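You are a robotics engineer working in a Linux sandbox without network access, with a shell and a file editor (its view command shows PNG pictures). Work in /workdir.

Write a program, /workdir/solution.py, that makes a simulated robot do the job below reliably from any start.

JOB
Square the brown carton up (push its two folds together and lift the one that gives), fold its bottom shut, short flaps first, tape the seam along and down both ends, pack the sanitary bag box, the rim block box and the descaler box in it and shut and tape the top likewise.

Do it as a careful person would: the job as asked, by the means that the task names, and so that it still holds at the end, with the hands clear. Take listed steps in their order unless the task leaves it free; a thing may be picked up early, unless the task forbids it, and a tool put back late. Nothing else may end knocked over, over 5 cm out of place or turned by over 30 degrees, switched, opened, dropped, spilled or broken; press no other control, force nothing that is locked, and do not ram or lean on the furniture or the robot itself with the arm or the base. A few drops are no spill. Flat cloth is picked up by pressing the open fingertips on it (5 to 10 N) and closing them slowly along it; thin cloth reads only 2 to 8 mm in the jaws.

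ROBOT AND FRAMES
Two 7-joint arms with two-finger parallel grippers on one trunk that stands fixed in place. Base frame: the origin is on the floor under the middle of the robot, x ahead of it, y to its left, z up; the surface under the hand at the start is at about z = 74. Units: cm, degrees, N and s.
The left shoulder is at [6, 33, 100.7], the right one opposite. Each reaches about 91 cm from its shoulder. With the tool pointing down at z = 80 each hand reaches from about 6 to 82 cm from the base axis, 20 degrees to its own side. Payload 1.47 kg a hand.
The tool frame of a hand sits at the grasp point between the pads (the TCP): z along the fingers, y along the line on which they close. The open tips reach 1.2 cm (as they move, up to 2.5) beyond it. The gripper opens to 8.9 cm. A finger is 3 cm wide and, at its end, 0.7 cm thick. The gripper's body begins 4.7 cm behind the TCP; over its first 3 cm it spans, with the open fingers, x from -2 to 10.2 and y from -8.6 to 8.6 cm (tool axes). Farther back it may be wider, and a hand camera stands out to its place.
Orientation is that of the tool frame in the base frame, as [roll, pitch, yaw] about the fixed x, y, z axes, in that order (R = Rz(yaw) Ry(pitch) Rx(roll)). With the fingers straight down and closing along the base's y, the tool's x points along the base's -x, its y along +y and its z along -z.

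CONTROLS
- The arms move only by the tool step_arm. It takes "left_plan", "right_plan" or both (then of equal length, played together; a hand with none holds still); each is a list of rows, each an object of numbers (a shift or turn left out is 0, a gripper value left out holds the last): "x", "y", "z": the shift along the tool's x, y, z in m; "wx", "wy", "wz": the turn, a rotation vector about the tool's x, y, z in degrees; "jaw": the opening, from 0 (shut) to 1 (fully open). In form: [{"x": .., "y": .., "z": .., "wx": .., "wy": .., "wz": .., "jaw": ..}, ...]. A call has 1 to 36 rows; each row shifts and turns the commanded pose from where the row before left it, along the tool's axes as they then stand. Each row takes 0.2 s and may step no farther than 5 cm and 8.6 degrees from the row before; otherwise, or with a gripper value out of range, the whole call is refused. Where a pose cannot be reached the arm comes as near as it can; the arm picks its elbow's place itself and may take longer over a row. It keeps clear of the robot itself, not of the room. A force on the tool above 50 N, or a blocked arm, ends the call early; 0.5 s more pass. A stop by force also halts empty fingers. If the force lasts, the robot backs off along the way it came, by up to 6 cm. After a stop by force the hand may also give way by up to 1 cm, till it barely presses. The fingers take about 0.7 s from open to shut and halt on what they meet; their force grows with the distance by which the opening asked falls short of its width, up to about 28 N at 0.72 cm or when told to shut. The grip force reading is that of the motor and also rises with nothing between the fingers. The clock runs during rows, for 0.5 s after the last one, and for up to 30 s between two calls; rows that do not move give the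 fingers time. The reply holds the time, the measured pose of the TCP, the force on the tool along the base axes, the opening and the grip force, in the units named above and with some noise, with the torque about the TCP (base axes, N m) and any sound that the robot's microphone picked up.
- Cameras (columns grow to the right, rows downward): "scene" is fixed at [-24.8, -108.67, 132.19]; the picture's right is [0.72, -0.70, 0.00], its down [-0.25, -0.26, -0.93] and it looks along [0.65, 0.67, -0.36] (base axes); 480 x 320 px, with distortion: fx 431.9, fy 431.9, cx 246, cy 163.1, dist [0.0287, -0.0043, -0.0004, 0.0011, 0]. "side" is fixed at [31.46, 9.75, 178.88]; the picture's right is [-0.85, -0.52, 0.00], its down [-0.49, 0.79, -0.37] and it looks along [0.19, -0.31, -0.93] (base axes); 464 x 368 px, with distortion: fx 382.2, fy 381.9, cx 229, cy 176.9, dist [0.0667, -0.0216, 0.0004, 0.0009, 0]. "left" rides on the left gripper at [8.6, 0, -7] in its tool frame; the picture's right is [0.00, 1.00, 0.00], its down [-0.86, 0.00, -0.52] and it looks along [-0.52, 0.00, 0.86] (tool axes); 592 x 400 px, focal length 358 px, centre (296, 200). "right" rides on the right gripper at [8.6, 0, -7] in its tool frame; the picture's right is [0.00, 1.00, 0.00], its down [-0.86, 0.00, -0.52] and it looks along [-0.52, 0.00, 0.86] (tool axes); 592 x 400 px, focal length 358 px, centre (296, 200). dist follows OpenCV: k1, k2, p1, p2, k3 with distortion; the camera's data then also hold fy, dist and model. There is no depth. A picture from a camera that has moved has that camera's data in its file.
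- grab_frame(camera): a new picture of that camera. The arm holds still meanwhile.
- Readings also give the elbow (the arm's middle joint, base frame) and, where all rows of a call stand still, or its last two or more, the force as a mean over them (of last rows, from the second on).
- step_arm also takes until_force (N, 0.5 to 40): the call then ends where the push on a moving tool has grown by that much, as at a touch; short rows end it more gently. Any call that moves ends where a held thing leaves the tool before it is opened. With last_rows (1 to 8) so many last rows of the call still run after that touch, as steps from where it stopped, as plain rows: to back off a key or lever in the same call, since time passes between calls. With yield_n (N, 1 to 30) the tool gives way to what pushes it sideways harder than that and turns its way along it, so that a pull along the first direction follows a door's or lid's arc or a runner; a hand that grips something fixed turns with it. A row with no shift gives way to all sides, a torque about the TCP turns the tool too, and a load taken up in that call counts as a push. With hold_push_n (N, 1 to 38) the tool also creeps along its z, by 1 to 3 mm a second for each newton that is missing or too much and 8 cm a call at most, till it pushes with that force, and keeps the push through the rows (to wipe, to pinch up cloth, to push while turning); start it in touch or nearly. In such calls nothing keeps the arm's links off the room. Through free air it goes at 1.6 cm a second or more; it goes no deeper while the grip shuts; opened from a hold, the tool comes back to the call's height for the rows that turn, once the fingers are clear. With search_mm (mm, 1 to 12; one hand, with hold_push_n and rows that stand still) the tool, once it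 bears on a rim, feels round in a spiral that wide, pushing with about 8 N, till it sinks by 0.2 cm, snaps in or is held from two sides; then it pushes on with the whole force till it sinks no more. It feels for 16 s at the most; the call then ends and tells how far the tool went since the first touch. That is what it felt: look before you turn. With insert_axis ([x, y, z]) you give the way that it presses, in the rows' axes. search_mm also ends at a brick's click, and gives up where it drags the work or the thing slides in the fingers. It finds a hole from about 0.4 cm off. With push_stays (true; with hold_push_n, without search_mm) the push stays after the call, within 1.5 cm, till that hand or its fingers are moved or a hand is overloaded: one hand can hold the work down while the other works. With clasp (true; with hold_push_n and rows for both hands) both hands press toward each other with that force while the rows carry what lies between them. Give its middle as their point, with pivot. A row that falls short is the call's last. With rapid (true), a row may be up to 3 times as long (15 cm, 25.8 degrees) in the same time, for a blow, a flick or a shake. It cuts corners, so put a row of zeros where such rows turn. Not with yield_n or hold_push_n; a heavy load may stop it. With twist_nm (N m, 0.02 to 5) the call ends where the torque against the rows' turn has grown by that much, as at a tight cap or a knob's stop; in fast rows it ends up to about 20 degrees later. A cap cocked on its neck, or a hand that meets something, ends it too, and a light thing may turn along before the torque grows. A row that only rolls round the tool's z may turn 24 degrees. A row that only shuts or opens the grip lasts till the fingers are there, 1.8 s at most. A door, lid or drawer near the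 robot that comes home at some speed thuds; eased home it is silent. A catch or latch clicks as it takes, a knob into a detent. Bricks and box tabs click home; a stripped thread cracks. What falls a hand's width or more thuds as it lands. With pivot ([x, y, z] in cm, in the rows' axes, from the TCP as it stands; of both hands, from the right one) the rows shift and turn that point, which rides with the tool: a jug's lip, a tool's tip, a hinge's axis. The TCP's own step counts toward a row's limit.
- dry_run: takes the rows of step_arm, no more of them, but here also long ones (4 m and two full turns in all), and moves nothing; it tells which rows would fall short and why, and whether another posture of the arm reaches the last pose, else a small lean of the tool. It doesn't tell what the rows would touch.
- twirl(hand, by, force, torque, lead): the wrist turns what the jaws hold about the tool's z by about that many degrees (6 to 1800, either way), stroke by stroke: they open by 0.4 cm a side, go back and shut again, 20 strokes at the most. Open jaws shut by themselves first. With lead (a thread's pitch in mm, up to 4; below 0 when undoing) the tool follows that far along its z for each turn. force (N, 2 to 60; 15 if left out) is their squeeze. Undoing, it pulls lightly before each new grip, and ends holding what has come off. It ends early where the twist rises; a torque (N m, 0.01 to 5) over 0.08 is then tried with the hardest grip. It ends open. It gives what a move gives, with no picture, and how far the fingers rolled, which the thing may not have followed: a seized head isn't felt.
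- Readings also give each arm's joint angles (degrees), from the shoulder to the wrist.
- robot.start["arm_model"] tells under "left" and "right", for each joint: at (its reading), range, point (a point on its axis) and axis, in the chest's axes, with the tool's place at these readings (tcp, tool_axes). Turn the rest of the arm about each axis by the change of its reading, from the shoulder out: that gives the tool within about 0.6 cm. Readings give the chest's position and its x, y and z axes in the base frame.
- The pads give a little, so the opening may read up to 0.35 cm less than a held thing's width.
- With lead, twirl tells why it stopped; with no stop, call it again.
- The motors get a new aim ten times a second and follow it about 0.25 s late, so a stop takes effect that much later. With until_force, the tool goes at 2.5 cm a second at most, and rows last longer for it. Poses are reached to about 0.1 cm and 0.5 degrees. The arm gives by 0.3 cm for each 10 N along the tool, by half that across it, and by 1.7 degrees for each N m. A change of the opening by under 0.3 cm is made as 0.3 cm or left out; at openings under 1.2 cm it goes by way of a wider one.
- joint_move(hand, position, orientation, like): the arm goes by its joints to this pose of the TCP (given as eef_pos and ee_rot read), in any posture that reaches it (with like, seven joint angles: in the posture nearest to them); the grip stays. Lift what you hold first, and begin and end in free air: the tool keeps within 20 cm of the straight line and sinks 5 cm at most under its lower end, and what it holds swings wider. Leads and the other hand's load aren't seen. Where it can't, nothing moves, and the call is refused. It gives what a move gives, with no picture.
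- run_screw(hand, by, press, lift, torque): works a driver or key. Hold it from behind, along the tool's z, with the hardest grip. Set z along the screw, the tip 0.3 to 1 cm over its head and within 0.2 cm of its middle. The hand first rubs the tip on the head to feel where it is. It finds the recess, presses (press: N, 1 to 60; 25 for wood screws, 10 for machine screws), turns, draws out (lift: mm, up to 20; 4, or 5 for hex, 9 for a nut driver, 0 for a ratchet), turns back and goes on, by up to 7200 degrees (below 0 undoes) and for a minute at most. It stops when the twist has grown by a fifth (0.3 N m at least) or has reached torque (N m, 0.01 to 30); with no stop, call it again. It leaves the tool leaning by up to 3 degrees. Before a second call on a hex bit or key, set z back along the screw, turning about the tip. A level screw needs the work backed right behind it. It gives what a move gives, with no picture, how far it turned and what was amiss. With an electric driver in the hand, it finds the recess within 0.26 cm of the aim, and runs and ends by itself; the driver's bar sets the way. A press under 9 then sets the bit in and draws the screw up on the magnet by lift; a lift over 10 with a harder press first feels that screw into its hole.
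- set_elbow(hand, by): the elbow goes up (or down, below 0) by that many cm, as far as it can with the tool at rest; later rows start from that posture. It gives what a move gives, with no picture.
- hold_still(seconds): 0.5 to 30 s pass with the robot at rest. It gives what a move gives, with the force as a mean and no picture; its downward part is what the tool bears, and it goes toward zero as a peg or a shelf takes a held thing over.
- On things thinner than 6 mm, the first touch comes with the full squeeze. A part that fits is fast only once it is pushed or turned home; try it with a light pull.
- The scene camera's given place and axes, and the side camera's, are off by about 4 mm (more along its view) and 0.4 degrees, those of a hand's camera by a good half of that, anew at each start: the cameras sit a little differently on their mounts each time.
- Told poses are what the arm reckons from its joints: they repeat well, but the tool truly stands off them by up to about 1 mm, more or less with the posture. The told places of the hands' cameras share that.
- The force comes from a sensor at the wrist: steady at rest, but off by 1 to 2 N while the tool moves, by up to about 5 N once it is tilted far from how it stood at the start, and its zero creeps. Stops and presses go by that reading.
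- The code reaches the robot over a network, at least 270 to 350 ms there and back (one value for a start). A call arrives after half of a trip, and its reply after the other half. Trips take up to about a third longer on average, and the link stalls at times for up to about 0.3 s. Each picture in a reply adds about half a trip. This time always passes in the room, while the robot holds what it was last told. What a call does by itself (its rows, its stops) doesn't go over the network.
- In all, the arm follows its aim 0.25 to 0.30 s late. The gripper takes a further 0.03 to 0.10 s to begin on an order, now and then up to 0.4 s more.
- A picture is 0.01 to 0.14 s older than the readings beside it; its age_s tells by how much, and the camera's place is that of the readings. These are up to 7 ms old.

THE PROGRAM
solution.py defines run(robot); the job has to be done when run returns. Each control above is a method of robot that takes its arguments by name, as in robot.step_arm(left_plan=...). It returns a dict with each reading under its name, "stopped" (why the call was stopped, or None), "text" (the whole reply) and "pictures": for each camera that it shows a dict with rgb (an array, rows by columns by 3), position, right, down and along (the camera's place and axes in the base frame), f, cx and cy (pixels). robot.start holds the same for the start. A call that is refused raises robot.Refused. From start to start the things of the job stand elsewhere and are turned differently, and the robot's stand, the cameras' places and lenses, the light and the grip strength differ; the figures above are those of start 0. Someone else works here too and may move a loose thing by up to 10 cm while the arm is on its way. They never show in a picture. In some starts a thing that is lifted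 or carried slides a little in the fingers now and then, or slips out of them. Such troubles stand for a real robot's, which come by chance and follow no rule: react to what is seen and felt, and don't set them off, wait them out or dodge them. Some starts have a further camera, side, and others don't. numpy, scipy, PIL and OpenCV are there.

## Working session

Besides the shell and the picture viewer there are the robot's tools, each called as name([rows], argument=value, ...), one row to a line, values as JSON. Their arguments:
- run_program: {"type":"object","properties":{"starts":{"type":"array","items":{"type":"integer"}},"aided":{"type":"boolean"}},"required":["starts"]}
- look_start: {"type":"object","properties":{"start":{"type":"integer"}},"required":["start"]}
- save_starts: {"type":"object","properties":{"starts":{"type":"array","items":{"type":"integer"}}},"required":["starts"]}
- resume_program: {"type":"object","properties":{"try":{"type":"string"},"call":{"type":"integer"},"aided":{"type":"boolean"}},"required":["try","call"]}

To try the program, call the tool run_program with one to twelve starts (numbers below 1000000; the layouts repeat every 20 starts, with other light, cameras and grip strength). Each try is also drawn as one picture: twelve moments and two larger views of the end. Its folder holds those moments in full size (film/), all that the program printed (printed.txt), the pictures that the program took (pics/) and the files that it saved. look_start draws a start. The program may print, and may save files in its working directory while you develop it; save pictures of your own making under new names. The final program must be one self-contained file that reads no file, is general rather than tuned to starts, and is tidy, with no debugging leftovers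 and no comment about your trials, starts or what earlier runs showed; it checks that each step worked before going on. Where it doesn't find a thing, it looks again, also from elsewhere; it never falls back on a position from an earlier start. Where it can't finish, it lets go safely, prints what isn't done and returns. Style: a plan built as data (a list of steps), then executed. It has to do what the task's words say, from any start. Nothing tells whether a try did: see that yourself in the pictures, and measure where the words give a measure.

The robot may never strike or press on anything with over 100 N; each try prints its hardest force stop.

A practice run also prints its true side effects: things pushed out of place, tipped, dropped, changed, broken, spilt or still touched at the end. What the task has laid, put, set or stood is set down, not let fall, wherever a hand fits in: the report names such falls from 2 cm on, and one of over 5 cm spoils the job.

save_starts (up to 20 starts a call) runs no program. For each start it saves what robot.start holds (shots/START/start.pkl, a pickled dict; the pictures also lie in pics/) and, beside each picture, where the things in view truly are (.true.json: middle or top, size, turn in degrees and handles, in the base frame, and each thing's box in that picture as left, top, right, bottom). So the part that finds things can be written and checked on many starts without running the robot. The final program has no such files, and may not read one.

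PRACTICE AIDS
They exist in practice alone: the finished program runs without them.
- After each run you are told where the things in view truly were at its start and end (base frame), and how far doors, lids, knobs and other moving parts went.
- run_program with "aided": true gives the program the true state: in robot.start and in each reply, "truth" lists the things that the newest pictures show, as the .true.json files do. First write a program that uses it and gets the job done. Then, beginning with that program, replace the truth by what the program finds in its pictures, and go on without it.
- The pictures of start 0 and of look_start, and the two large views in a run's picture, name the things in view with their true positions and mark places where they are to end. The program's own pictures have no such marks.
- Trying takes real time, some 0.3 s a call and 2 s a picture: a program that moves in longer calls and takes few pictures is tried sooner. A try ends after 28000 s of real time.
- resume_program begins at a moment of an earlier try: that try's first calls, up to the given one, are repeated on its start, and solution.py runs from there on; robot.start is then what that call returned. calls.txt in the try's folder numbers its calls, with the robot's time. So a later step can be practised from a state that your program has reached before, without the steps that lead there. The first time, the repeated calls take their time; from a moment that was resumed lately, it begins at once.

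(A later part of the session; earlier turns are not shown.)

run_program(starts=[54,74,79,73,62,60,61,64,65,66], aided=true)

```text
start 54: the program ran to its end; ended at 812 s after 352 calls; force stops 0; side effects: none; picture: runs/071_start54/film.png
truly, at the start (base frame, cm): brown carton middle [36.4, -9.8, 74.2], turned -82.0 degrees; sanitary bag box middle [53.8, 19.7, 75.4], turned -136.0 degrees; brown carton inside top [32.0, -10.4, 82.8], turned -82.0 degrees; rim block box middle [30.8, 17.2, 76.0], turned -96.0 degrees; descaler box middle [40.8, 20.8, 76.3], turned -34.0 degrees; brown carton front top flap middle [45.7, -8.4, 74.2], turned to 0.0 degrees (shut 90.0, open 0.0); brown carton left top flap middle [44.8, -5.0, 74.9], turned to 0.0 degrees (shut 90.0, open 0.0); brown carton back top flap middle [48.1, -25.2, 75.2], turned to 0.0 degrees (shut 90.0, open 0.0); brown carton left wall middle [35.9, -6.3, 74.9], turned to 2.0 degrees (shut 90.0, open 0.0); brown carton back wall middle [38.8, -26.6, 75.2], turned to 178.0 degrees (shut 90.0, open 0.0); carton leaflet middle [66.4, -10.8, 87.3], turned -86.0 degrees; brown carton right top flap middle [48.2, -28.8, 74.5], turned to -0.0 degrees (shut 90.0, open 0.0); brown carton right wall middle [39.4, -30.1, 74.5], turned to 2.0 degrees (shut 90.0, open 0.0); brown carton front bottom flap middle [27.1, -11.1, 74.2], turned to 0.0 degrees (shut 90.0, open 0.0); brown carton left bottom flap middle [27.0, -7.6, 74.9], turned to 0.0 degrees (shut 90.0, open 0.0); brown carton back bottom flap middle [29.6, -27.9, 75.2], turned to 0.0 degrees (shut 90.0, open 0.0)
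truly, at the end (base frame, cm): brown carton middle [48.9, -25.2, 79.2], turned -123.0 degrees; sanitary bag box middle [45.5, -13.9, 76.1], turned 146.0 degrees; brown carton inside top [41.6, -20.5, 74.8], turned -123.0 degrees; rim block box middle [36.6, -27.2, 76.7], turned 148.0 degrees; descaler box middle [41.0, -20.6, 76.6], turned -34.0 degrees; brown carton left top flap middle [45.8, -14.1, 83.9], turned to 90.0 degrees (shut 90.0, open 0.0); brown carton right top flap middle [37.1, -27.2, 83.9], turned to 90.0 degrees (shut 90.0, open 0.0); brown carton back top flap middle [37.7, -18.5, 84.3], turned to 90.3 degrees (shut 90.0, open 0.0); brown carton front top flap middle [45.3, -22.9, 84.3], turned to 90.2 degrees (shut 90.0, open 0.0); brown carton left wall middle [48.1, -10.4, 79.2], turned to 88.6 degrees (shut 90.0, open 0.0); carton leaflet middle [66.4, -10.8, 87.3], turned -86.0 degrees; brown carton right wall middle [34.9, -30.9, 79.2], turned to 88.6 degrees (shut 90.0, open 0.0); red tape gun middle [47.4, -50.3, 76.9], turned 0.0 degrees
truly, parts that move: brown carton front top flap turns from 90 (shut) to 0 (open) degrees: 0 at the start, -50.7 to 90.3 on the way, 90.2 at the end; brown carton left top flap turns from 90 (shut) to 0 (open) degrees: 0 at the start, -0.2 to 117 on the way, 90 at the end; brown carton back top flap turns from 90 (shut) to 0 (open) degrees: 0 at the start, -47.5 to 90.3 on the way, 90.3 at the end; brown carton left wall turns from 90 (shut) to 0 (open) degrees: 2 at the start, 2 to 135 on the way, 88.6 at the end; brown carton back wall turns from 90 (shut) to 0 (open) degrees: 178 at the start, 45 to 178 on the way, 91.4 at the end; brown carton right top flap turns from 90 (shut) to 0 (open) degrees: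 -0 at the start, -0 to 119.1 on the way, 90 at the end; brown carton right wall turns from 90 (shut) to 0 (open) degrees: 2 at the start, 2 to 135 on the way, 88.6 at the end; brown carton front bottom flap turns from 90 (shut) to 0 (open) degrees: 0 at the start, 0 to 90.3 on the way, 90 at the end
The carton is packed, shut and taped.
t 811 C[ 41.5 -20.6  79.2] e238 az1.0 th89 b:90,89,90,89 t:90,90,90,90

start 74: the program ran to its end; ended at 791 s after 352 calls; force stops 0; side effects: none; picture: runs/071_start74/film.png
truly, at the start (base frame, cm): brown carton middle [36.4, -9.8, 74.2], turned -82.0 degrees; sanitary bag box middle [53.8, 19.7, 75.4], turned -136.0 degrees; brown carton inside top [32.0, -10.4, 82.8], turned -82.0 degrees; rim block box middle [30.8, 17.2, 76.0], turned -96.0 degrees; descaler box middle [40.8, 20.8, 76.3], turned -34.0 degrees; carton leaflet middle [66.4, -10.8, 87.3], turned -86.0 degrees; brown carton back top flap middle [48.1, -25.2, 75.2], turned to 0.0 degrees (shut 90.0, open 0.0); brown carton right top flap middle [48.2, -28.8, 74.5], turned to -0.0 degrees (shut 90.0, open 0.0); brown carton back wall middle [38.8, -26.6, 75.2], turned to 178.0 degrees (shut 90.0, open 0.0); brown carton right wall middle [39.4, -30.1, 74.5], turned to 2.0 degrees (shut 90.0, open 0.0); red tape gun middle [47.6, -50.2, 76.9], turned -2.0 degrees; brown carton front top flap middle [45.7, -8.4, 74.2], turned to 0.0 degrees (shut 90.0, open 0.0); brown carton left top flap middle [44.8, -5.0, 74.9], turned to 0.0 degrees (shut 90.0, open 0.0); brown carton right bottom flap middle [30.4, -31.3, 74.5], turned to -0.0 degrees (shut 90.0, open 0.0); brown carton back bottom flap middle [29.6, -27.9, 75.2], turned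 to 0.0 degrees (shut 90.0, open 0.0); brown carton left wall middle [35.9, -6.3, 74.9], turned to 2.0 degrees (shut 90.0, open 0.0)
truly, at the end (base frame, cm): brown carton middle [49.1, -25.1, 79.2], turned -121.0 degrees; sanitary bag box middle [45.7, -13.6, 76.1], turned 148.0 degrees; brown carton inside top [41.7, -20.6, 74.8], turned -121.0 degrees; rim block box middle [37.1, -27.2, 76.7], turned 149.0 degrees; descaler box middle [41.4, -20.4, 76.6], turned -31.0 degrees; brown carton left top flap middle [45.7, -14.1, 83.9], turned to 90.0 degrees (shut 90.0, open 0.0); brown carton right top flap middle [37.4, -27.4, 83.9], turned to 90.0 degrees (shut 90.0, open 0.0); brown carton front top flap middle [45.4, -22.9, 84.3], turned to 90.2 degrees (shut 90.0, open 0.0); brown carton left wall middle [47.9, -10.3, 79.2], turned to 88.6 degrees (shut 90.0, open 0.0); brown carton back top flap middle [37.7, -18.6, 84.3], turned to 90.2 degrees (shut 90.0, open 0.0); carton leaflet middle [66.4, -10.8, 87.3], turned -86.0 degrees; brown carton right wall middle [35.2, -31.1, 79.2], turned to 88.6 degrees (shut 90.0, open 0.0); red tape gun middle [47.7, -50.3, 76.9], turned -1.0 degrees
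truly, parts that move: brown carton back top flap turns from 90 (shut) to 0 (open) degrees: 0 at the start, -45.3 to 90.2 on the way, 90.2 at the end; brown carton right top flap turns from 90 (shut) to 0 (open) degrees: -0 at the start, -0 to 117.7 on the way, 90 at the end; brown carton back wall turns from 90 (shut) to 0 (open) degrees: 178 at the start, 45 to 178 on the way, 91.4 at the end; brown carton right wall turns from 90 (shut) to 0 (open) degrees: 2 at the start, 2 to 135 on the way, 88.6 at the end; brown carton front top flap turns from 90 (shut) to 0 (open) degrees: 0 at the start, -49.7 to 90.3 on the way, 90.2 at the end; brown carton left top flap turns from 90 (shut) to 0 (open) degrees: 0 at the start, -0.2 to 117.3 on the way, 90 at the end; brown carton right bottom flap turns from 90 (shut) to 0 (open) degrees: -0 at the start, -0.3 to 120.5 on the way, 89.7 at the end; brown carton back bottom flap turns from 90 (shut) to 0 (open) degrees: 0 at the start, -7.9 to 90.3 on the way, 90 at the end
The carton is packed, shut and taped.
t 790 C[ 41.5 -20.8  79.2] e239 az1.0 th89 b:90,89,90,89 t:90,90,90,90

start 79: the program ran to its end; ended at 775 s after 352 calls; force stops 0; side effects: none; picture: runs/071_start79/film.png
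truly, at the start (base frame, cm): brown carton middle [38.6, -14.2, 74.2], turned -97.0 degrees; sanitary bag box middle [55.3, 16.6, 75.4], turned -150.0 degrees; brown carton inside top [34.2, -13.6, 82.8], turned -97.0 degrees; rim block box middle [29.2, 13.5, 76.0], turned 122.0 degrees; descaler box middle [39.9, 12.8, 76.3], turned -99.0 degrees; brown carton back top flap middle [45.7, -32.3, 75.2], turned to 0.0 degrees (shut 90.0, open 0.0); brown carton back wall middle [36.4, -31.1, 75.2], turned to 178.0 degrees (shut 90.0, open 0.0); brown carton front top flap middle [47.9, -15.4, 74.2], turned to 0.0 degrees (shut 90.0, open 0.0); red tape gun middle [48.0, -51.3, 76.9], turned 3.0 degrees; brown carton left top flap middle [48.0, -11.9, 74.9], turned to 0.0 degrees (shut 90.0, open 0.0); brown carton back bottom flap middle [27.1, -29.8, 75.2], turned to 0.0 degrees (shut 90.0, open 0.0); brown carton left wall middle [39.1, -10.7, 74.9], turned to 2.0 degrees (shut 90.0, open 0.0); carton leaflet middle [80.0, -22.7, 87.3], turned -89.0 degrees; brown carton front bottom flap middle [29.3, -13.0, 74.2], turned to 0.0 degrees (shut 90.0, open 0.0); brown carton left bottom flap middle [30.2, -9.6, 74.9], turned to 0.0 degrees (shut 90.0, open 0.0)
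truly, at the end (base frame, cm): brown carton middle [49.3, -25.0, 79.2], turned -121.0 degrees; brown carton inside top [41.9, -20.6, 74.8], turned -121.0 degrees; rim block box middle [37.6, -27.5, 76.7], turned 152.0 degrees; descaler box middle [41.8, -20.5, 76.6], turned 149.0 degrees; brown carton left top flap middle [45.9, -14.0, 83.9], turned to 90.0 degrees (shut 90.0, open 0.0); brown carton right top flap middle [37.7, -27.4, 83.9], turned to 90.0 degrees (shut 90.0, open 0.0); brown carton front top flap middle [45.6, -22.8, 84.3], turned to 90.2 degrees (shut 90.0, open 0.0); brown carton back top flap middle [38.0, -18.6, 84.3], turned to 90.3 degrees (shut 90.0, open 0.0); brown carton left wall middle [48.1, -10.3, 79.2], turned to 88.8 degrees (shut 90.0, open 0.0); brown carton right wall middle [35.5, -31.1, 79.2], turned to 88.8 degrees (shut 90.0, open 0.0); red tape gun middle [47.8, -51.4, 76.9], turned 4.0 degrees
truly, parts that move: brown carton back top flap turns from 90 (shut) to 0 (open) degrees: 0 at the start, -47.6 to 90.3 on the way, 90.3 at the end; brown carton back wall turns from 90 (shut) to 0 (open) degrees: 178 at the start, 45 to 178 on the way, 91.2 at the end; brown carton front top flap turns from 90 (shut) to 0 (open) degrees: 0 at the start, -50.7 to 90.3 on the way, 90.2 at the end; brown carton left top flap turns from 90 (shut) to 0 (open) degrees: 0 at the start, -0.3 to 117.1 on the way, 90 at the end; brown carton back bottom flap turns from 90 (shut) to 0 (open) degrees: 0 at the start, -8.2 to 90.3 on the way, 90 at the end; brown carton left wall turns from 90 (shut) to 0 (open) degrees: 2 at the start, 2 to 135 on the way, 88.8 at the end; brown carton front bottom flap turns from 90 (shut) to 0 (open) degrees: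 0 at the start, 0 to 90.1 on the way, 90 at the end; brown carton left bottom flap turns from 90 (shut) to 0 (open) degrees: 0 at the start, -0.4 to 117.1 on the way, 89.7 at the end
The carton is packed, shut and taped.
t 774 C[ 41.8 -20.7  79.2] e239 az1.0 th89 b:90,89,90,89 t:90,90,90,90

start 73: the program ran to its end; ended at 782 s after 352 calls; force stops 0; side effects: none; picture: runs/071_start73/film.png
truly, at the start (base frame, cm): brown carton middle [45.5, -21.5, 74.2], turned -90.0 degrees; sanitary bag box middle [60.5, 6.5, 75.4], turned -143.0 degrees; brown carton inside top [41.0, -21.5, 82.8], turned -90.0 degrees; rim block box middle [32.8, 2.8, 76.0], turned 46.0 degrees; descaler box middle [46.7, -0.1, 76.3], turned -132.0 degrees; brown carton back wall middle [45.5, -38.5, 75.2], turned to 178.0 degrees (shut 90.0, open 0.0); brown carton back bottom flap middle [36.1, -38.5, 75.2], turned to 0.0 degrees (shut 90.0, open 0.0); brown carton right wall middle [45.5, -42.0, 74.5], turned to 2.0 degrees (shut 90.0, open 0.0); brown carton right bottom flap middle [36.5, -42.0, 74.5], turned to -0.0 degrees (shut 90.0, open 0.0); brown carton back top flap middle [54.9, -38.5, 75.2], turned to 0.0 degrees (shut 90.0, open 0.0); brown carton front bottom flap middle [36.1, -21.5, 74.2], turned to 0.0 degrees (shut 90.0, open 0.0); brown carton left wall middle [45.5, -18.0, 74.9], turned to 2.0 degrees (shut 90.0, open 0.0); brown carton left bottom flap middle [36.5, -18.0, 74.9], turned to 0.0 degrees (shut 90.0, open 0.0); brown carton right top flap middle [54.5, -42.0, 74.5], turned to -0.0 degrees (shut 90.0, open 0.0); brown carton left top flap middle [54.5, -18.0, 74.9], turned to 0.0 degrees (shut 90.0, open 0.0); brown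 carton front top flap middle [54.9, -21.5, 74.2], turned to 0.0 degrees (shut 90.0, open 0.0)
truly, at the end (base frame, cm): brown carton middle [51.8, -25.5, 79.2], turned -121.0 degrees; brown carton inside top [44.3, -21.1, 74.8], turned -121.0 degrees; rim block box middle [39.8, -28.1, 76.7], turned -29.0 degrees; descaler box middle [43.6, -21.0, 76.6], turned 149.0 degrees; brown carton left top flap middle [48.3, -14.5, 83.9], turned to 90.0 degrees (shut 90.0, open 0.0); brown carton right top flap middle [40.1, -27.9, 83.9], turned to 90.0 degrees (shut 90.0, open 0.0); brown carton back top flap middle [40.3, -19.2, 84.3], turned to 90.3 degrees (shut 90.0, open 0.0); brown carton left wall middle [50.4, -10.8, 79.2], turned to 88.5 degrees (shut 90.0, open 0.0); brown carton front top flap middle [48.0, -23.3, 84.3], turned to 90.2 degrees (shut 90.0, open 0.0); brown carton right wall middle [37.9, -31.7, 79.2], turned to 88.5 degrees (shut 90.0, open 0.0)
truly, parts that move: brown carton back wall turns from 90 (shut) to 0 (open) degrees: 178 at the start, 45 to 178 on the way, 91.5 at the end; brown carton back bottom flap turns from 90 (shut) to 0 (open) degrees: 0 at the start, -8 to 90.3 on the way, 90 at the end; brown carton right wall turns from 90 (shut) to 0 (open) degrees: 2 at the start, 2 to 135 on the way, 88.5 at the end; brown carton right bottom flap turns from 90 (shut) to 0 (open) degrees: -0 at the start, -0 to 120 on the way, 89.7 at the end; brown carton back top flap turns from 90 (shut) to 0 (open) degrees: 0 at the start, -47.1 to 90.3 on the way, 90.3 at the end; brown carton front bottom flap turns from 90 (shut) to 0 (open) degrees: 0 at the start, 0 to 90.3 on the way, 90 at the end; brown carton left wall turns from 90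 (shut) to 0 (open) degrees: 2 at the start, 2 to 135 on the way, 88.5 at the end; brown carton left bottom flap turns from 90 (shut) to 0 (open) degrees: 0 at the start, -0.1 to 116.3 on the way, 89.7 at the end
The carton is packed, shut and taped.
t 781 C[ 44.2 -21.2  79.2] e240 az1.0 th88 b:90,89,90,89 t:90,90,90,90

start 62: the program ran to its end; ended at 189 s after 96 calls; force stops 0; side effects: none; picture: runs/071_start62/film.png
truly, at the start (base frame, cm): brown carton middle [40.5, -6.5, 74.2], turned -90.0 degrees; sanitary bag box middle [51.5, 19.0, 75.4], turned -90.0 degrees; brown carton inside top [36.0, -6.5, 82.8], turned -90.0 degrees; rim block box middle [29.8, 15.5, 76.0], turned -4.0 degrees; descaler box middle [42.7, 22.7, 76.3], turned -23.0 degrees; brown carton front top flap middle [49.9, -6.5, 74.2], turned to 0.0 degrees (shut 90.0, open 0.0); brown carton left top flap middle [49.5, -3.0, 74.9], turned to 0.0 degrees (shut 90.0, open 0.0); brown carton left wall middle [40.5, -3.0, 74.9], turned to 2.0 degrees (shut 90.0, open 0.0); brown carton back wall middle [40.5, -23.5, 75.2], turned to 178.0 degrees (shut 90.0, open 0.0); brown carton back top flap middle [49.9, -23.5, 75.2], turned to 0.0 degrees (shut 90.0, open 0.0); brown carton left bottom flap middle [31.5, -3.0, 74.9], turned to 0.0 degrees (shut 90.0, open 0.0); brown carton front bottom flap middle [31.1, -6.5, 74.2], turned to 0.0 degrees (shut 90.0, open 0.0); brown carton right top flap middle [49.5, -27.0, 74.5], turned to -0.0 degrees (shut 90.0, open 0.0); carton leaflet middle [70.5, -15.0, 87.3], turned -90.0 degrees; brown carton right wall middle [40.5, -27.0, 74.5], turned to 2.0 degrees (shut 90.0, open 0.0); brown carton back bottom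 flap middle [31.1, -23.5, 75.2], turned to 0.0 degrees (shut 90.0, open 0.0)
truly, at the end (base frame, cm): brown carton middle [43.1, -7.5, 74.2], turned -87.0 degrees; sanitary bag box middle [51.5, 19.0, 75.4], turned -90.0 degrees; brown carton inside top [38.6, -7.8, 82.8], turned -87.0 degrees; rim block box middle [29.8, 15.5, 76.0], turned -4.0 degrees; descaler box middle [42.7, 22.7, 76.3], turned -23.0 degrees; brown carton back bottom flap middle [34.4, -20.2, 86.3], turned to 0.2 degrees (shut 90.0, open 0.0); brown carton back wall middle [43.8, -19.7, 86.4], turned to 136.0 degrees (shut 90.0, open 0.0); brown carton left bottom flap middle [33.7, -2.0, 80.4], turned to 0.1 degrees (shut 90.0, open 0.0); brown carton right bottom flap middle [35.2, -26.2, 80.1], turned to 0.0 degrees (shut 90.0, open 0.0); brown carton left wall middle [42.7, -1.5, 80.4], turned to 44.0 degrees (shut 90.0, open 0.0); brown carton back top flap middle [53.2, -19.1, 86.3], turned to 0.2 degrees (shut 90.0, open 0.0); brown carton front bottom flap middle [33.7, -8.0, 74.2], turned to 0.2 degrees (shut 90.0, open 0.0); brown carton right wall middle [44.1, -25.7, 80.1], turned to 44.0 degrees (shut 90.0, open 0.0); brown carton left top flap middle [51.7, -1.0, 80.4], turned to 0.1 degrees (shut 90.0, open 0.0); brown carton right top flap middle [53.1, -25.2, 80.1], turned to 0.2 degrees (shut 90.0, open 0.0); red tape gun middle [45.5, -48.0, 76.9], turned 0.0 degrees
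truly, parts that move: brown carton front top flap turns from 90 (shut) to 0 (open) degrees: 0 at the start, 0 to 0.2 on the way, 0.2 at the end; brown carton left top flap turns from 90 (shut) to 0 (open) degrees: 0 at the start, 0 to 0.1 on the way, 0.1 at the end; brown carton left wall turns from 90 (shut) to 0 (open) degrees: 2 at the start, 2 to 105.2 on the way, 44 at the end; brown carton back wall turns from 90 (shut) to 0 (open) degrees: 178 at the start, 74.8 to 178 on the way, 136 at the end; brown carton back top flap turns from 90 (shut) to 0 (open) degrees: 0 at the start, 0 to 0.2 on the way, 0.2 at the end; brown carton left bottom flap turns from 90 (shut) to 0 (open) degrees: 0 at the start, 0 to 0.1 on the way, 0.1 at the end; brown carton front bottom flap turns from 90 (shut) to 0 (open) degrees: 0 at the start, 0 to 0.2 on the way, 0.2 at the end; brown carton right top flap turns from 90 (shut) to 0 (open) degrees: -0 at the start, -0 to 0.2 on the way, 0.2 at the end
Could not stand the carton up: the left hand fell short by 3.0 cm and -0 degrees.
Could not stand the carton up: the left hand fell short by 3.1 cm and 0 degrees.
Could not stand the carton up: the left hand fell short by 3.1 cm and -0 degrees.
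Could not stand the carton up: the left hand fell short by 3.0 cm and -0 degrees.
Could not stand the carton up: the left hand fell short by 3.0 cm and -0 degrees.
Not done: make room at the folds; push the folds together and lift the one that gives; stand the carton up; square the carton; fold the short bottom flaps in; fold the long bottom flaps shut; find the
t 189 C[ 43.5 -13.6  80.3] e273 az-0.0 th44 b:0,0,0,0 t:0,0,0,0

start 60: the program ran to its end; ended at 935 s after 433 calls; force stops 0; side effects: none; picture: runs/071_start60/film.png
truly, at the start (base frame, cm): brown carton middle [48.3, -17.5, 74.2], turned -81.0 degrees; sanitary bag box middle [64.4, 13.7, 75.4], turned -170.0 degrees; brown carton inside top [43.9, -18.2, 82.8], turned -81.0 degrees; rim block box middle [39.8, 13.3, 76.0], turned -159.0 degrees; descaler box middle [51.5, 14.5, 76.3], turned -100.0 degrees; brown carton front bottom flap middle [39.0, -19.0, 74.2], turned to 0.0 degrees (shut 90.0, open 0.0); brown carton left bottom flap middle [38.8, -15.5, 74.9], turned to 0.0 degrees (shut 90.0, open 0.0); brown carton back bottom flap middle [41.7, -35.8, 75.2], turned to 0.0 degrees (shut 90.0, open 0.0); brown carton left wall middle [47.7, -14.0, 74.9], turned to 2.0 degrees (shut 90.0, open 0.0); brown carton back wall middle [51.0, -34.3, 75.2], turned to 178.0 degrees (shut 90.0, open 0.0); brown carton right bottom flap middle [42.7, -39.2, 74.5], turned to -0.0 degrees (shut 90.0, open 0.0); brown carton left top flap middle [56.6, -12.6, 74.9], turned to 0.0 degrees (shut 90.0, open 0.0); brown carton right wall middle [51.6, -37.7, 74.5], turned to 2.0 degrees (shut 90.0, open 0.0); brown carton front top flap middle [57.5, -16.0, 74.2], turned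 to 0.0 degrees (shut 90.0, open 0.0); brown carton back top flap middle [60.3, -32.7, 75.2], turned to 0.0 degrees (shut 90.0, open 0.0)
truly, at the end (base frame, cm): brown carton middle [51.0, -24.8, 79.2], turned -119.0 degrees; rim block box middle [39.2, -27.3, 76.7], turned 153.0 degrees; brown carton left top flap middle [47.3, -13.4, 83.9], turned to 90.0 degrees (shut 90.0, open 0.0); brown carton right top flap middle [39.8, -27.3, 83.9], turned to 90.0 degrees (shut 90.0, open 0.0); brown carton back top flap middle [39.9, -18.0, 84.3], turned to 90.3 degrees (shut 90.0, open 0.0); brown carton left wall middle [49.5, -9.7, 79.2], turned to 91.5 degrees (shut 90.0, open 0.0); brown carton front top flap middle [47.3, -22.7, 84.3], turned to 90.2 degrees (shut 90.0, open 0.0); brown carton right wall middle [37.6, -31.0, 79.2], turned to 91.5 degrees (shut 90.0, open 0.0); brown carton back wall middle [36.1, -15.9, 79.2], turned to 88.5 degrees (shut 90.0, open 0.0)
truly, parts that move: brown carton front bottom flap turns from 90 (shut) to 0 (open) degrees: 0 at the start, 0 to 90.3 on the way, 90 at the end; brown carton left bottom flap turns from 90 (shut) to 0 (open) degrees: 0 at the start, -0.3 to 118.2 on the way, 89.7 at the end; brown carton back bottom flap turns from 90 (shut) to 0 (open) degrees: 0 at the start, -8.3 to 90.3 on the way, 90 at the end; brown carton left wall turns from 90 (shut) to 0 (open) degrees: 2 at the start, 2 to 135 on the way, 91.5 at the end; brown carton back wall turns from 90 (shut) to 0 (open) degrees: 178 at the start, 45 to 178 on the way, 88.5 at the end; brown carton right bottom flap turns from 90 (shut) to 0 (open) degrees: -0 at the start, -0.4 to 118.7 on the way, 89.7 at the end; brown carton left top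 flap turns from 90 (shut) to 0 (open) degrees: 0 at the start, -0.2 to 116 on the way, 90 at the end; brown carton right wall turns from 90 (shut) to 0 (open) degrees: 2 at the start, 2 to 135 on the way, 91.5 at the end
Could not check the bottom seam: the tape does not run all along the seam and down both ends.
The carton is packed, shut and taped.
t 934 C[ 43.5 -20.4  79.2] e242 az1.0 th92 b:90,89,90,89 t:90,90,90,90

start 61: the program ran to its end; ended at 780 s after 352 calls; force stops 0; side effects: none; picture: runs/071_start61/film.png
truly, at the start (base frame, cm): brown carton middle [47.6, -11.6, 74.2], turned -108.0 degrees; sanitary bag box middle [58.8, 11.9, 75.4], turned 88.0 degrees; brown carton inside top [43.4, -10.2, 82.8], turned -108.0 degrees; rim block box middle [33.9, 16.1, 76.0], turned 83.0 degrees; descaler box middle [44.2, 9.6, 76.3], turned 77.0 degrees; brown carton back wall middle [42.4, -27.7, 75.2], turned to 178.0 degrees (shut 90.0, open 0.0); brown carton back bottom flap middle [33.4, -24.8, 75.2], turned to 0.0 degrees (shut 90.0, open 0.0); brown carton left bottom flap middle [40.2, -5.4, 74.9], turned to 0.0 degrees (shut 90.0, open 0.0); brown carton right wall middle [41.3, -31.1, 74.5], turned to 2.0 degrees (shut 90.0, open 0.0); brown carton back top flap middle [51.3, -30.6, 75.2], turned to 0.0 degrees (shut 90.0, open 0.0); brown carton left wall middle [48.7, -8.2, 74.9], turned to 2.0 degrees (shut 90.0, open 0.0); brown carton right top flap middle [49.8, -33.9, 74.5], turned to -0.0 degrees (shut 90.0, open 0.0); brown carton front bottom flap middle [38.7, -8.7, 74.2], turned to 0.0 degrees (shut 90.0, open 0.0); brown carton front top flap middle [56.6, -14.5, 74.2], turned to 0.0 degrees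 (shut 90.0, open 0.0); brown carton left top flap middle [57.3, -11.0, 74.9], turned to 0.0 degrees (shut 90.0, open 0.0); red tape gun middle [50.7, -53.5, 76.9], turned -4.0 degrees
truly, at the end (base frame, cm): brown carton middle [50.7, -24.8, 79.2], turned -123.0 degrees; sanitary bag box middle [47.3, -13.0, 76.1], turned -34.0 degrees; brown carton inside top [43.5, -20.0, 74.8], turned -123.0 degrees; rim block box middle [38.7, -26.6, 76.7], turned -33.0 degrees; descaler box middle [43.0, -19.8, 76.6], turned -34.0 degrees; brown carton left top flap middle [47.8, -13.7, 83.9], turned to 90.0 degrees (shut 90.0, open 0.0); brown carton right top flap middle [38.9, -26.7, 83.9], turned to 90.0 degrees (shut 90.0, open 0.0); brown carton back top flap middle [39.6, -18.0, 84.3], turned to 90.3 degrees (shut 90.0, open 0.0); brown carton left wall middle [50.0, -10.0, 79.2], turned to 88.3 degrees (shut 90.0, open 0.0); brown carton front top flap middle [47.1, -22.4, 84.3], turned to 90.2 degrees (shut 90.0, open 0.0); brown carton right wall middle [36.6, -30.4, 79.2], turned to 88.3 degrees (shut 90.0, open 0.0); red tape gun middle [50.7, -53.3, 76.9], turned -3.0 degrees; brown carton back wall middle [35.9, -15.7, 79.2], turned to 91.7 degrees (shut 90.0, open 0.0)
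truly, parts that move: brown carton back wall turns from 90 (shut) to 0 (open) degrees: 178 at the start, 45 to 178 on the way, 91.7 at the end; brown carton back bottom flap turns from 90 (shut) to 0 (open) degrees: 0 at the start, -8.5 to 90.3 on the way, 90 at the end; brown carton left bottom flap turns from 90 (shut) to 0 (open) degrees: 0 at the start, -0.7 to 116.7 on the way, 89.7 at the end; brown carton right wall turns from 90 (shut) to 0 (open) degrees: 2 at the start, 2 to 135 on the way, 88.3 at the end; brown carton back top flap turns from 90 (shut) to 0 (open) degrees: 0 at the start, -48.8 to 90.3 on the way, 90.3 at the end; brown carton left wall turns from 90 (shut) to 0 (open) degrees: 2 at the start, 2 to 135 on the way, 88.3 at the end; brown carton right top flap turns from 90 (shut) to 0 (open) degrees: -0 at the start, -0 to 116.8 on the way, 90 at the end; brown carton front bottom flap turns from 90 (shut) to 0 (open) degrees: 0 at the start, 0 to 90.3 on the way, 90 at the end
The carton is packed, shut and taped.
t 778 C[ 43.3 -20.2  79.2] e238 az1.0 th88 b:90,89,90,89 t:90,90,90,90

start 64: the program ran to its end; ended at 773 s after 352 calls; force stops 0; side effects: none; picture: runs/071_start64/film.png
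truly, at the start (base frame, cm): brown carton middle [38.8, -15.3, 74.2], turned -84.0 degrees; sanitary bag box middle [52.4, 10.3, 75.4], turned -178.0 degrees; brown carton inside top [34.4, -15.7, 82.8], turned -84.0 degrees; rim block box middle [28.5, 11.9, 76.0], turned 111.0 degrees; descaler box middle [39.0, 17.3, 76.3], turned -73.0 degrees; brown carton left wall middle [38.5, -11.8, 74.9], turned to 2.0 degrees (shut 90.0, open 0.0); brown carton left top flap middle [47.4, -10.8, 74.9], turned to 0.0 degrees (shut 90.0, open 0.0); brown carton front top flap middle [48.2, -14.3, 74.2], turned to 0.0 degrees (shut 90.0, open 0.0); brown carton back wall middle [40.6, -32.1, 75.2], turned to 178.0 degrees (shut 90.0, open 0.0); brown carton back top flap middle [49.9, -31.2, 75.2], turned to 0.0 degrees (shut 90.0, open 0.0); brown carton left bottom flap middle [29.5, -12.7, 74.9], turned to 0.0 degrees (shut 90.0, open 0.0); brown carton front bottom flap middle [29.5, -16.2, 74.2], turned to 0.0 degrees (shut 90.0, open 0.0); brown carton back bottom flap middle [31.3, -33.1, 75.2], turned to 0.0 degrees (shut 90.0, open 0.0); brown carton right wall middle [41.0, -35.7, 74.5], turned to 2.0 degrees (shut 90.0, open 0.0); brown carton right bottom flap middle [32.0, -36.6, 74.5], turned to -0.0 degrees (shut 90.0, open 0.0)
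truly, at the end (base frame, cm): brown carton middle [50.5, -25.0, 79.2], turned -123.0 degrees; sanitary bag box middle [47.1, -13.9, 76.1], turned 145.0 degrees; rim block box middle [38.3, -27.4, 76.7], turned -31.0 degrees; descaler box middle [42.8, -20.4, 76.6], turned 147.0 degrees; brown carton left top flap middle [47.4, -14.0, 83.9], turned to 90.0 degrees (shut 90.0, open 0.0); brown carton right top flap middle [38.7, -27.1, 83.9], turned to 90.0 degrees (shut 90.0, open 0.0); brown carton back top flap middle [39.2, -18.4, 84.3], turned to 90.3 degrees (shut 90.0, open 0.0); brown carton front top flap middle [46.8, -22.7, 84.3], turned to 90.2 degrees (shut 90.0, open 0.0); brown carton left wall middle [49.6, -10.3, 79.2], turned to 88.3 degrees (shut 90.0, open 0.0); brown carton right wall middle [36.4, -30.8, 79.2], turned to 88.3 degrees (shut 90.0, open 0.0); red tape gun middle [45.9, -52.3, 76.9], turned 8.0 degrees
truly, parts that move: brown carton left wall turns from 90 (shut) to 0 (open) degrees: 2 at the start, 2 to 135 on the way, 88.3 at the end; brown carton left top flap turns from 90 (shut) to 0 (open) degrees: 0 at the start, -0.2 to 118 on the way, 90 at the end; brown carton front top flap turns from 90 (shut) to 0 (open) degrees: 0 at the start, -51 to 90.3 on the way, 90.2 at the end; brown carton back wall turns from 90 (shut) to 0 (open) degrees: 178 at the start, 45 to 178 on the way, 91.7 at the end; brown carton back top flap turns from 90 (shut) to 0 (open) degrees: 0 at the start, -47 to 90.3 on the way, 90.3 at the end; brown carton left bottom flap turns from 90 (shut) to 0 (open) degrees: 0 at the start, -0.6 to 115.7 on the way, 89.7 at the end; brown carton front bottom flap turns from 90 (shut) to 0 (open) degrees: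 0 at the start, 0 to 90.3 on the way, 90 at the end; brown carton back bottom flap turns from 90 (shut) to 0 (open) degrees: 0 at the start, -7.9 to 90.3 on the way, 90 at the end
The carton is packed, shut and taped.
t 772 C[ 43.  -20.5  79.2] e238 az1.0 th88 b:90,89,90,89 t:90,90,90,90

start 65: the program ran to its end; ended at 783 s after 352 calls; force stops 0; side effects: none; picture: runs/071_start65/film.png
truly, at the start (base frame, cm): brown carton middle [46.7, -14.5, 74.2], turned -83.0 degrees; sanitary bag box middle [58.7, 16.7, 75.4], turned -6.0 degrees; brown carton inside top [42.3, -15.1, 82.8], turned -83.0 degrees; rim block box middle [33.9, 13.3, 76.0], turned 166.0 degrees; descaler box middle [44.7, 18.6, 76.3], turned -89.0 degrees; brown carton back bottom flap middle [39.6, -32.6, 75.2], turned to 0.0 degrees (shut 90.0, open 0.0); brown carton front bottom flap middle [37.4, -15.7, 74.2], turned to 0.0 degrees (shut 90.0, open 0.0); brown carton left bottom flap middle [37.4, -12.2, 74.9], turned to 0.0 degrees (shut 90.0, open 0.0); brown carton back wall middle [48.9, -31.4, 75.2], turned to 178.0 degrees (shut 90.0, open 0.0); brown carton left wall middle [46.3, -11.0, 74.9], turned to 2.0 degrees (shut 90.0, open 0.0); brown carton back top flap middle [58.2, -30.2, 75.2], turned to 0.0 degrees (shut 90.0, open 0.0); brown carton left top flap middle [55.2, -9.9, 74.9], turned to 0.0 degrees (shut 90.0, open 0.0); brown carton front top flap middle [56.0, -13.3, 74.2], turned to 0.0 degrees (shut 90.0, open 0.0); red tape gun middle [51.1, -49.4, 76.9], turned -5.0 degrees
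truly, at the end (base frame, cm): brown carton middle [51.4, -25.1, 79.2], turned -123.0 degrees; sanitary bag box middle [48.0, -13.7, 76.1], turned -34.0 degrees; brown carton inside top [44.1, -20.4, 74.8], turned -123.0 degrees; rim block box middle [39.4, -27.3, 76.7], turned 148.0 degrees; descaler box middle [43.8, -20.3, 76.6], turned 147.0 degrees; brown carton left top flap middle [48.4, -14.0, 83.9], turned to 90.0 degrees (shut 90.0, open 0.0); brown carton right top flap middle [39.6, -27.1, 83.9], turned to 90.0 degrees (shut 90.0, open 0.0); brown carton back top flap middle [40.2, -18.4, 84.3], turned to 90.2 degrees (shut 90.0, open 0.0); brown carton left wall middle [50.6, -10.4, 79.2], turned to 88.3 degrees (shut 90.0, open 0.0); brown carton front top flap middle [47.8, -22.8, 84.3], turned to 90.2 degrees (shut 90.0, open 0.0); brown carton right wall middle [37.4, -30.8, 79.2], turned to 88.3 degrees (shut 90.0, open 0.0); red tape gun middle [50.9, -49.5, 76.9], turned -2.0 degrees; brown carton back wall middle [36.6, -16.1, 79.2], turned to 91.7 degrees (shut 90.0, open 0.0)
truly, parts that move: brown carton back bottom flap turns from 90 (shut) to 0 (open) degrees: 0 at the start, -8.3 to 90.3 on the way, 90 at the end; brown carton front bottom flap turns from 90 (shut) to 0 (open) degrees: 0 at the start, 0 to 90.3 on the way, 90 at the end; brown carton left bottom flap turns from 90 (shut) to 0 (open) degrees: 0 at the start, -0.1 to 116.9 on the way, 89.7 at the end; brown carton back wall turns from 90 (shut) to 0 (open) degrees: 178 at the start, 45.5 to 178 on the way, 91.7 at the end; brown carton left wall turns from 90 (shut) to 0 (open) degrees: 2 at the start, 2 to 134.5 on the way, 88.3 at the end; brown carton back top flap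 turns from 90 (shut) to 0 (open) degrees: 0 at the start, -46.7 to 90.2 on the way, 90.2 at the end; brown carton left top flap turns from 90 (shut) to 0 (open) degrees: 0 at the start, -0.1 to 116.8 on the way, 90 at the end; brown carton front top flap turns from 90 (shut) to 0 (open) degrees: 0 at the start, -50.1 to 90.3 on the way, 90.2 at the end
The carton is packed, shut and taped.
t 782 C[ 44.  -20.6  79.2] e238 az1.0 th88 b:90,89,90,89 t:90,90,90,90

start 66: the program ran to its end; ended at 774 s after 352 calls; force stops 0; side effects: none; picture: runs/071_start66/film.png
truly, at the start (base frame, cm): brown carton middle [45.5, -16.5, 74.2], turned -90.0 degrees; sanitary bag box middle [58.9, 6.5, 75.4], turned 23.0 degrees; brown carton inside top [41.0, -16.5, 82.8], turned -90.0 degrees; rim block box middle [32.6, 11.9, 76.0], turned -24.0 degrees; descaler box middle [45.1, 6.4, 76.3], turned -51.0 degrees; brown carton back bottom flap middle [36.1, -33.5, 75.2], turned to 0.0 degrees (shut 90.0, open 0.0); brown carton back wall middle [45.5, -33.5, 75.2], turned to 178.0 degrees (shut 90.0, open 0.0); brown carton front bottom flap middle [36.1, -16.5, 74.2], turned to 0.0 degrees (shut 90.0, open 0.0); brown carton left bottom flap middle [36.5, -13.0, 74.9], turned to 0.0 degrees (shut 90.0, open 0.0); brown carton left wall middle [45.5, -13.0, 74.9], turned to 2.0 degrees (shut 90.0, open 0.0); brown carton back top flap middle [54.9, -33.5, 75.2], turned to 0.0 degrees (shut 90.0, open 0.0); brown carton front top flap middle [54.9, -16.5, 74.2], turned to 0.0 degrees (shut 90.0, open 0.0); brown carton left top flap middle [54.5, -13.0, 74.9], turned to 0.0 degrees (shut 90.0, open 0.0); carton leaflet middle [75.5, -25.0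, 87.3], turned -90.0 degrees
truly, at the end (base frame, cm): brown carton middle [51.4, -25.2, 79.2], turned -122.0 degrees; sanitary bag box middle [47.7, -13.4, 76.1], turned -32.0 degrees; brown carton inside top [44.0, -20.6, 74.8], turned -122.0 degrees; rim block box middle [39.2, -27.2, 76.7], turned -31.0 degrees; descaler box middle [43.8, -20.4, 76.6], turned -33.0 degrees; brown carton left top flap middle [48.2, -14.1, 83.9], turned to 90.0 degrees (shut 90.0, open 0.0); brown carton right top flap middle [39.8, -27.3, 83.9], turned to 90.0 degrees (shut 90.0, open 0.0); brown carton back top flap middle [40.2, -18.4, 84.3], turned to 90.3 degrees (shut 90.0, open 0.0); brown carton front top flap middle [47.7, -22.9, 84.3], turned to 90.2 degrees (shut 90.0, open 0.0); brown carton left wall middle [50.5, -10.4, 79.2], turned to 89.3 degrees (shut 90.0, open 0.0); brown carton right wall middle [37.5, -31.0, 79.2], turned to 89.3 degrees (shut 90.0, open 0.0); brown carton back wall middle [36.6, -16.1, 79.2], turned to 90.7 degrees (shut 90.0, open 0.0)
truly, parts that move: brown carton back bottom flap turns from 90 (shut) to 0 (open) degrees: 0 at the start, -7.9 to 90.3 on the way, 90 at the end; brown carton back wall turns from 90 (shut) to 0 (open) degrees: 178 at the start, 45 to 178 on the way, 90.7 at the end; brown carton front bottom flap turns from 90 (shut) to 0 (open) degrees: 0 at the start, 0 to 90.3 on the way, 90 at the end; brown carton left bottom flap turns from 90 (shut) to 0 (open) degrees: 0 at the start, -0.5 to 119.5 on the way, 89.7 at the end; brown carton left wall turns from 90 (shut) to 0 (open) degrees: 2 at the start, 2 to 135 on the way, 89.3 at the end; brown carton back top flap turns from 90 (shut) to 0 (open) degrees: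 0 at the start, -47.9 to 90.3 on the way, 90.3 at the end; brown carton front top flap turns from 90 (shut) to 0 (open) degrees: 0 at the start, -50.9 to 90.3 on the way, 90.2 at the end; brown carton left top flap turns from 90 (shut) to 0 (open) degrees: 0 at the start, -0.6 to 118.5 on the way, 90 at the end
The carton is packed, shut and taped.
t 773 C[ 44.  -20.6  79.2] e239 az1.0 th89 b:90,89,90,89 t:90,90,90,90
```

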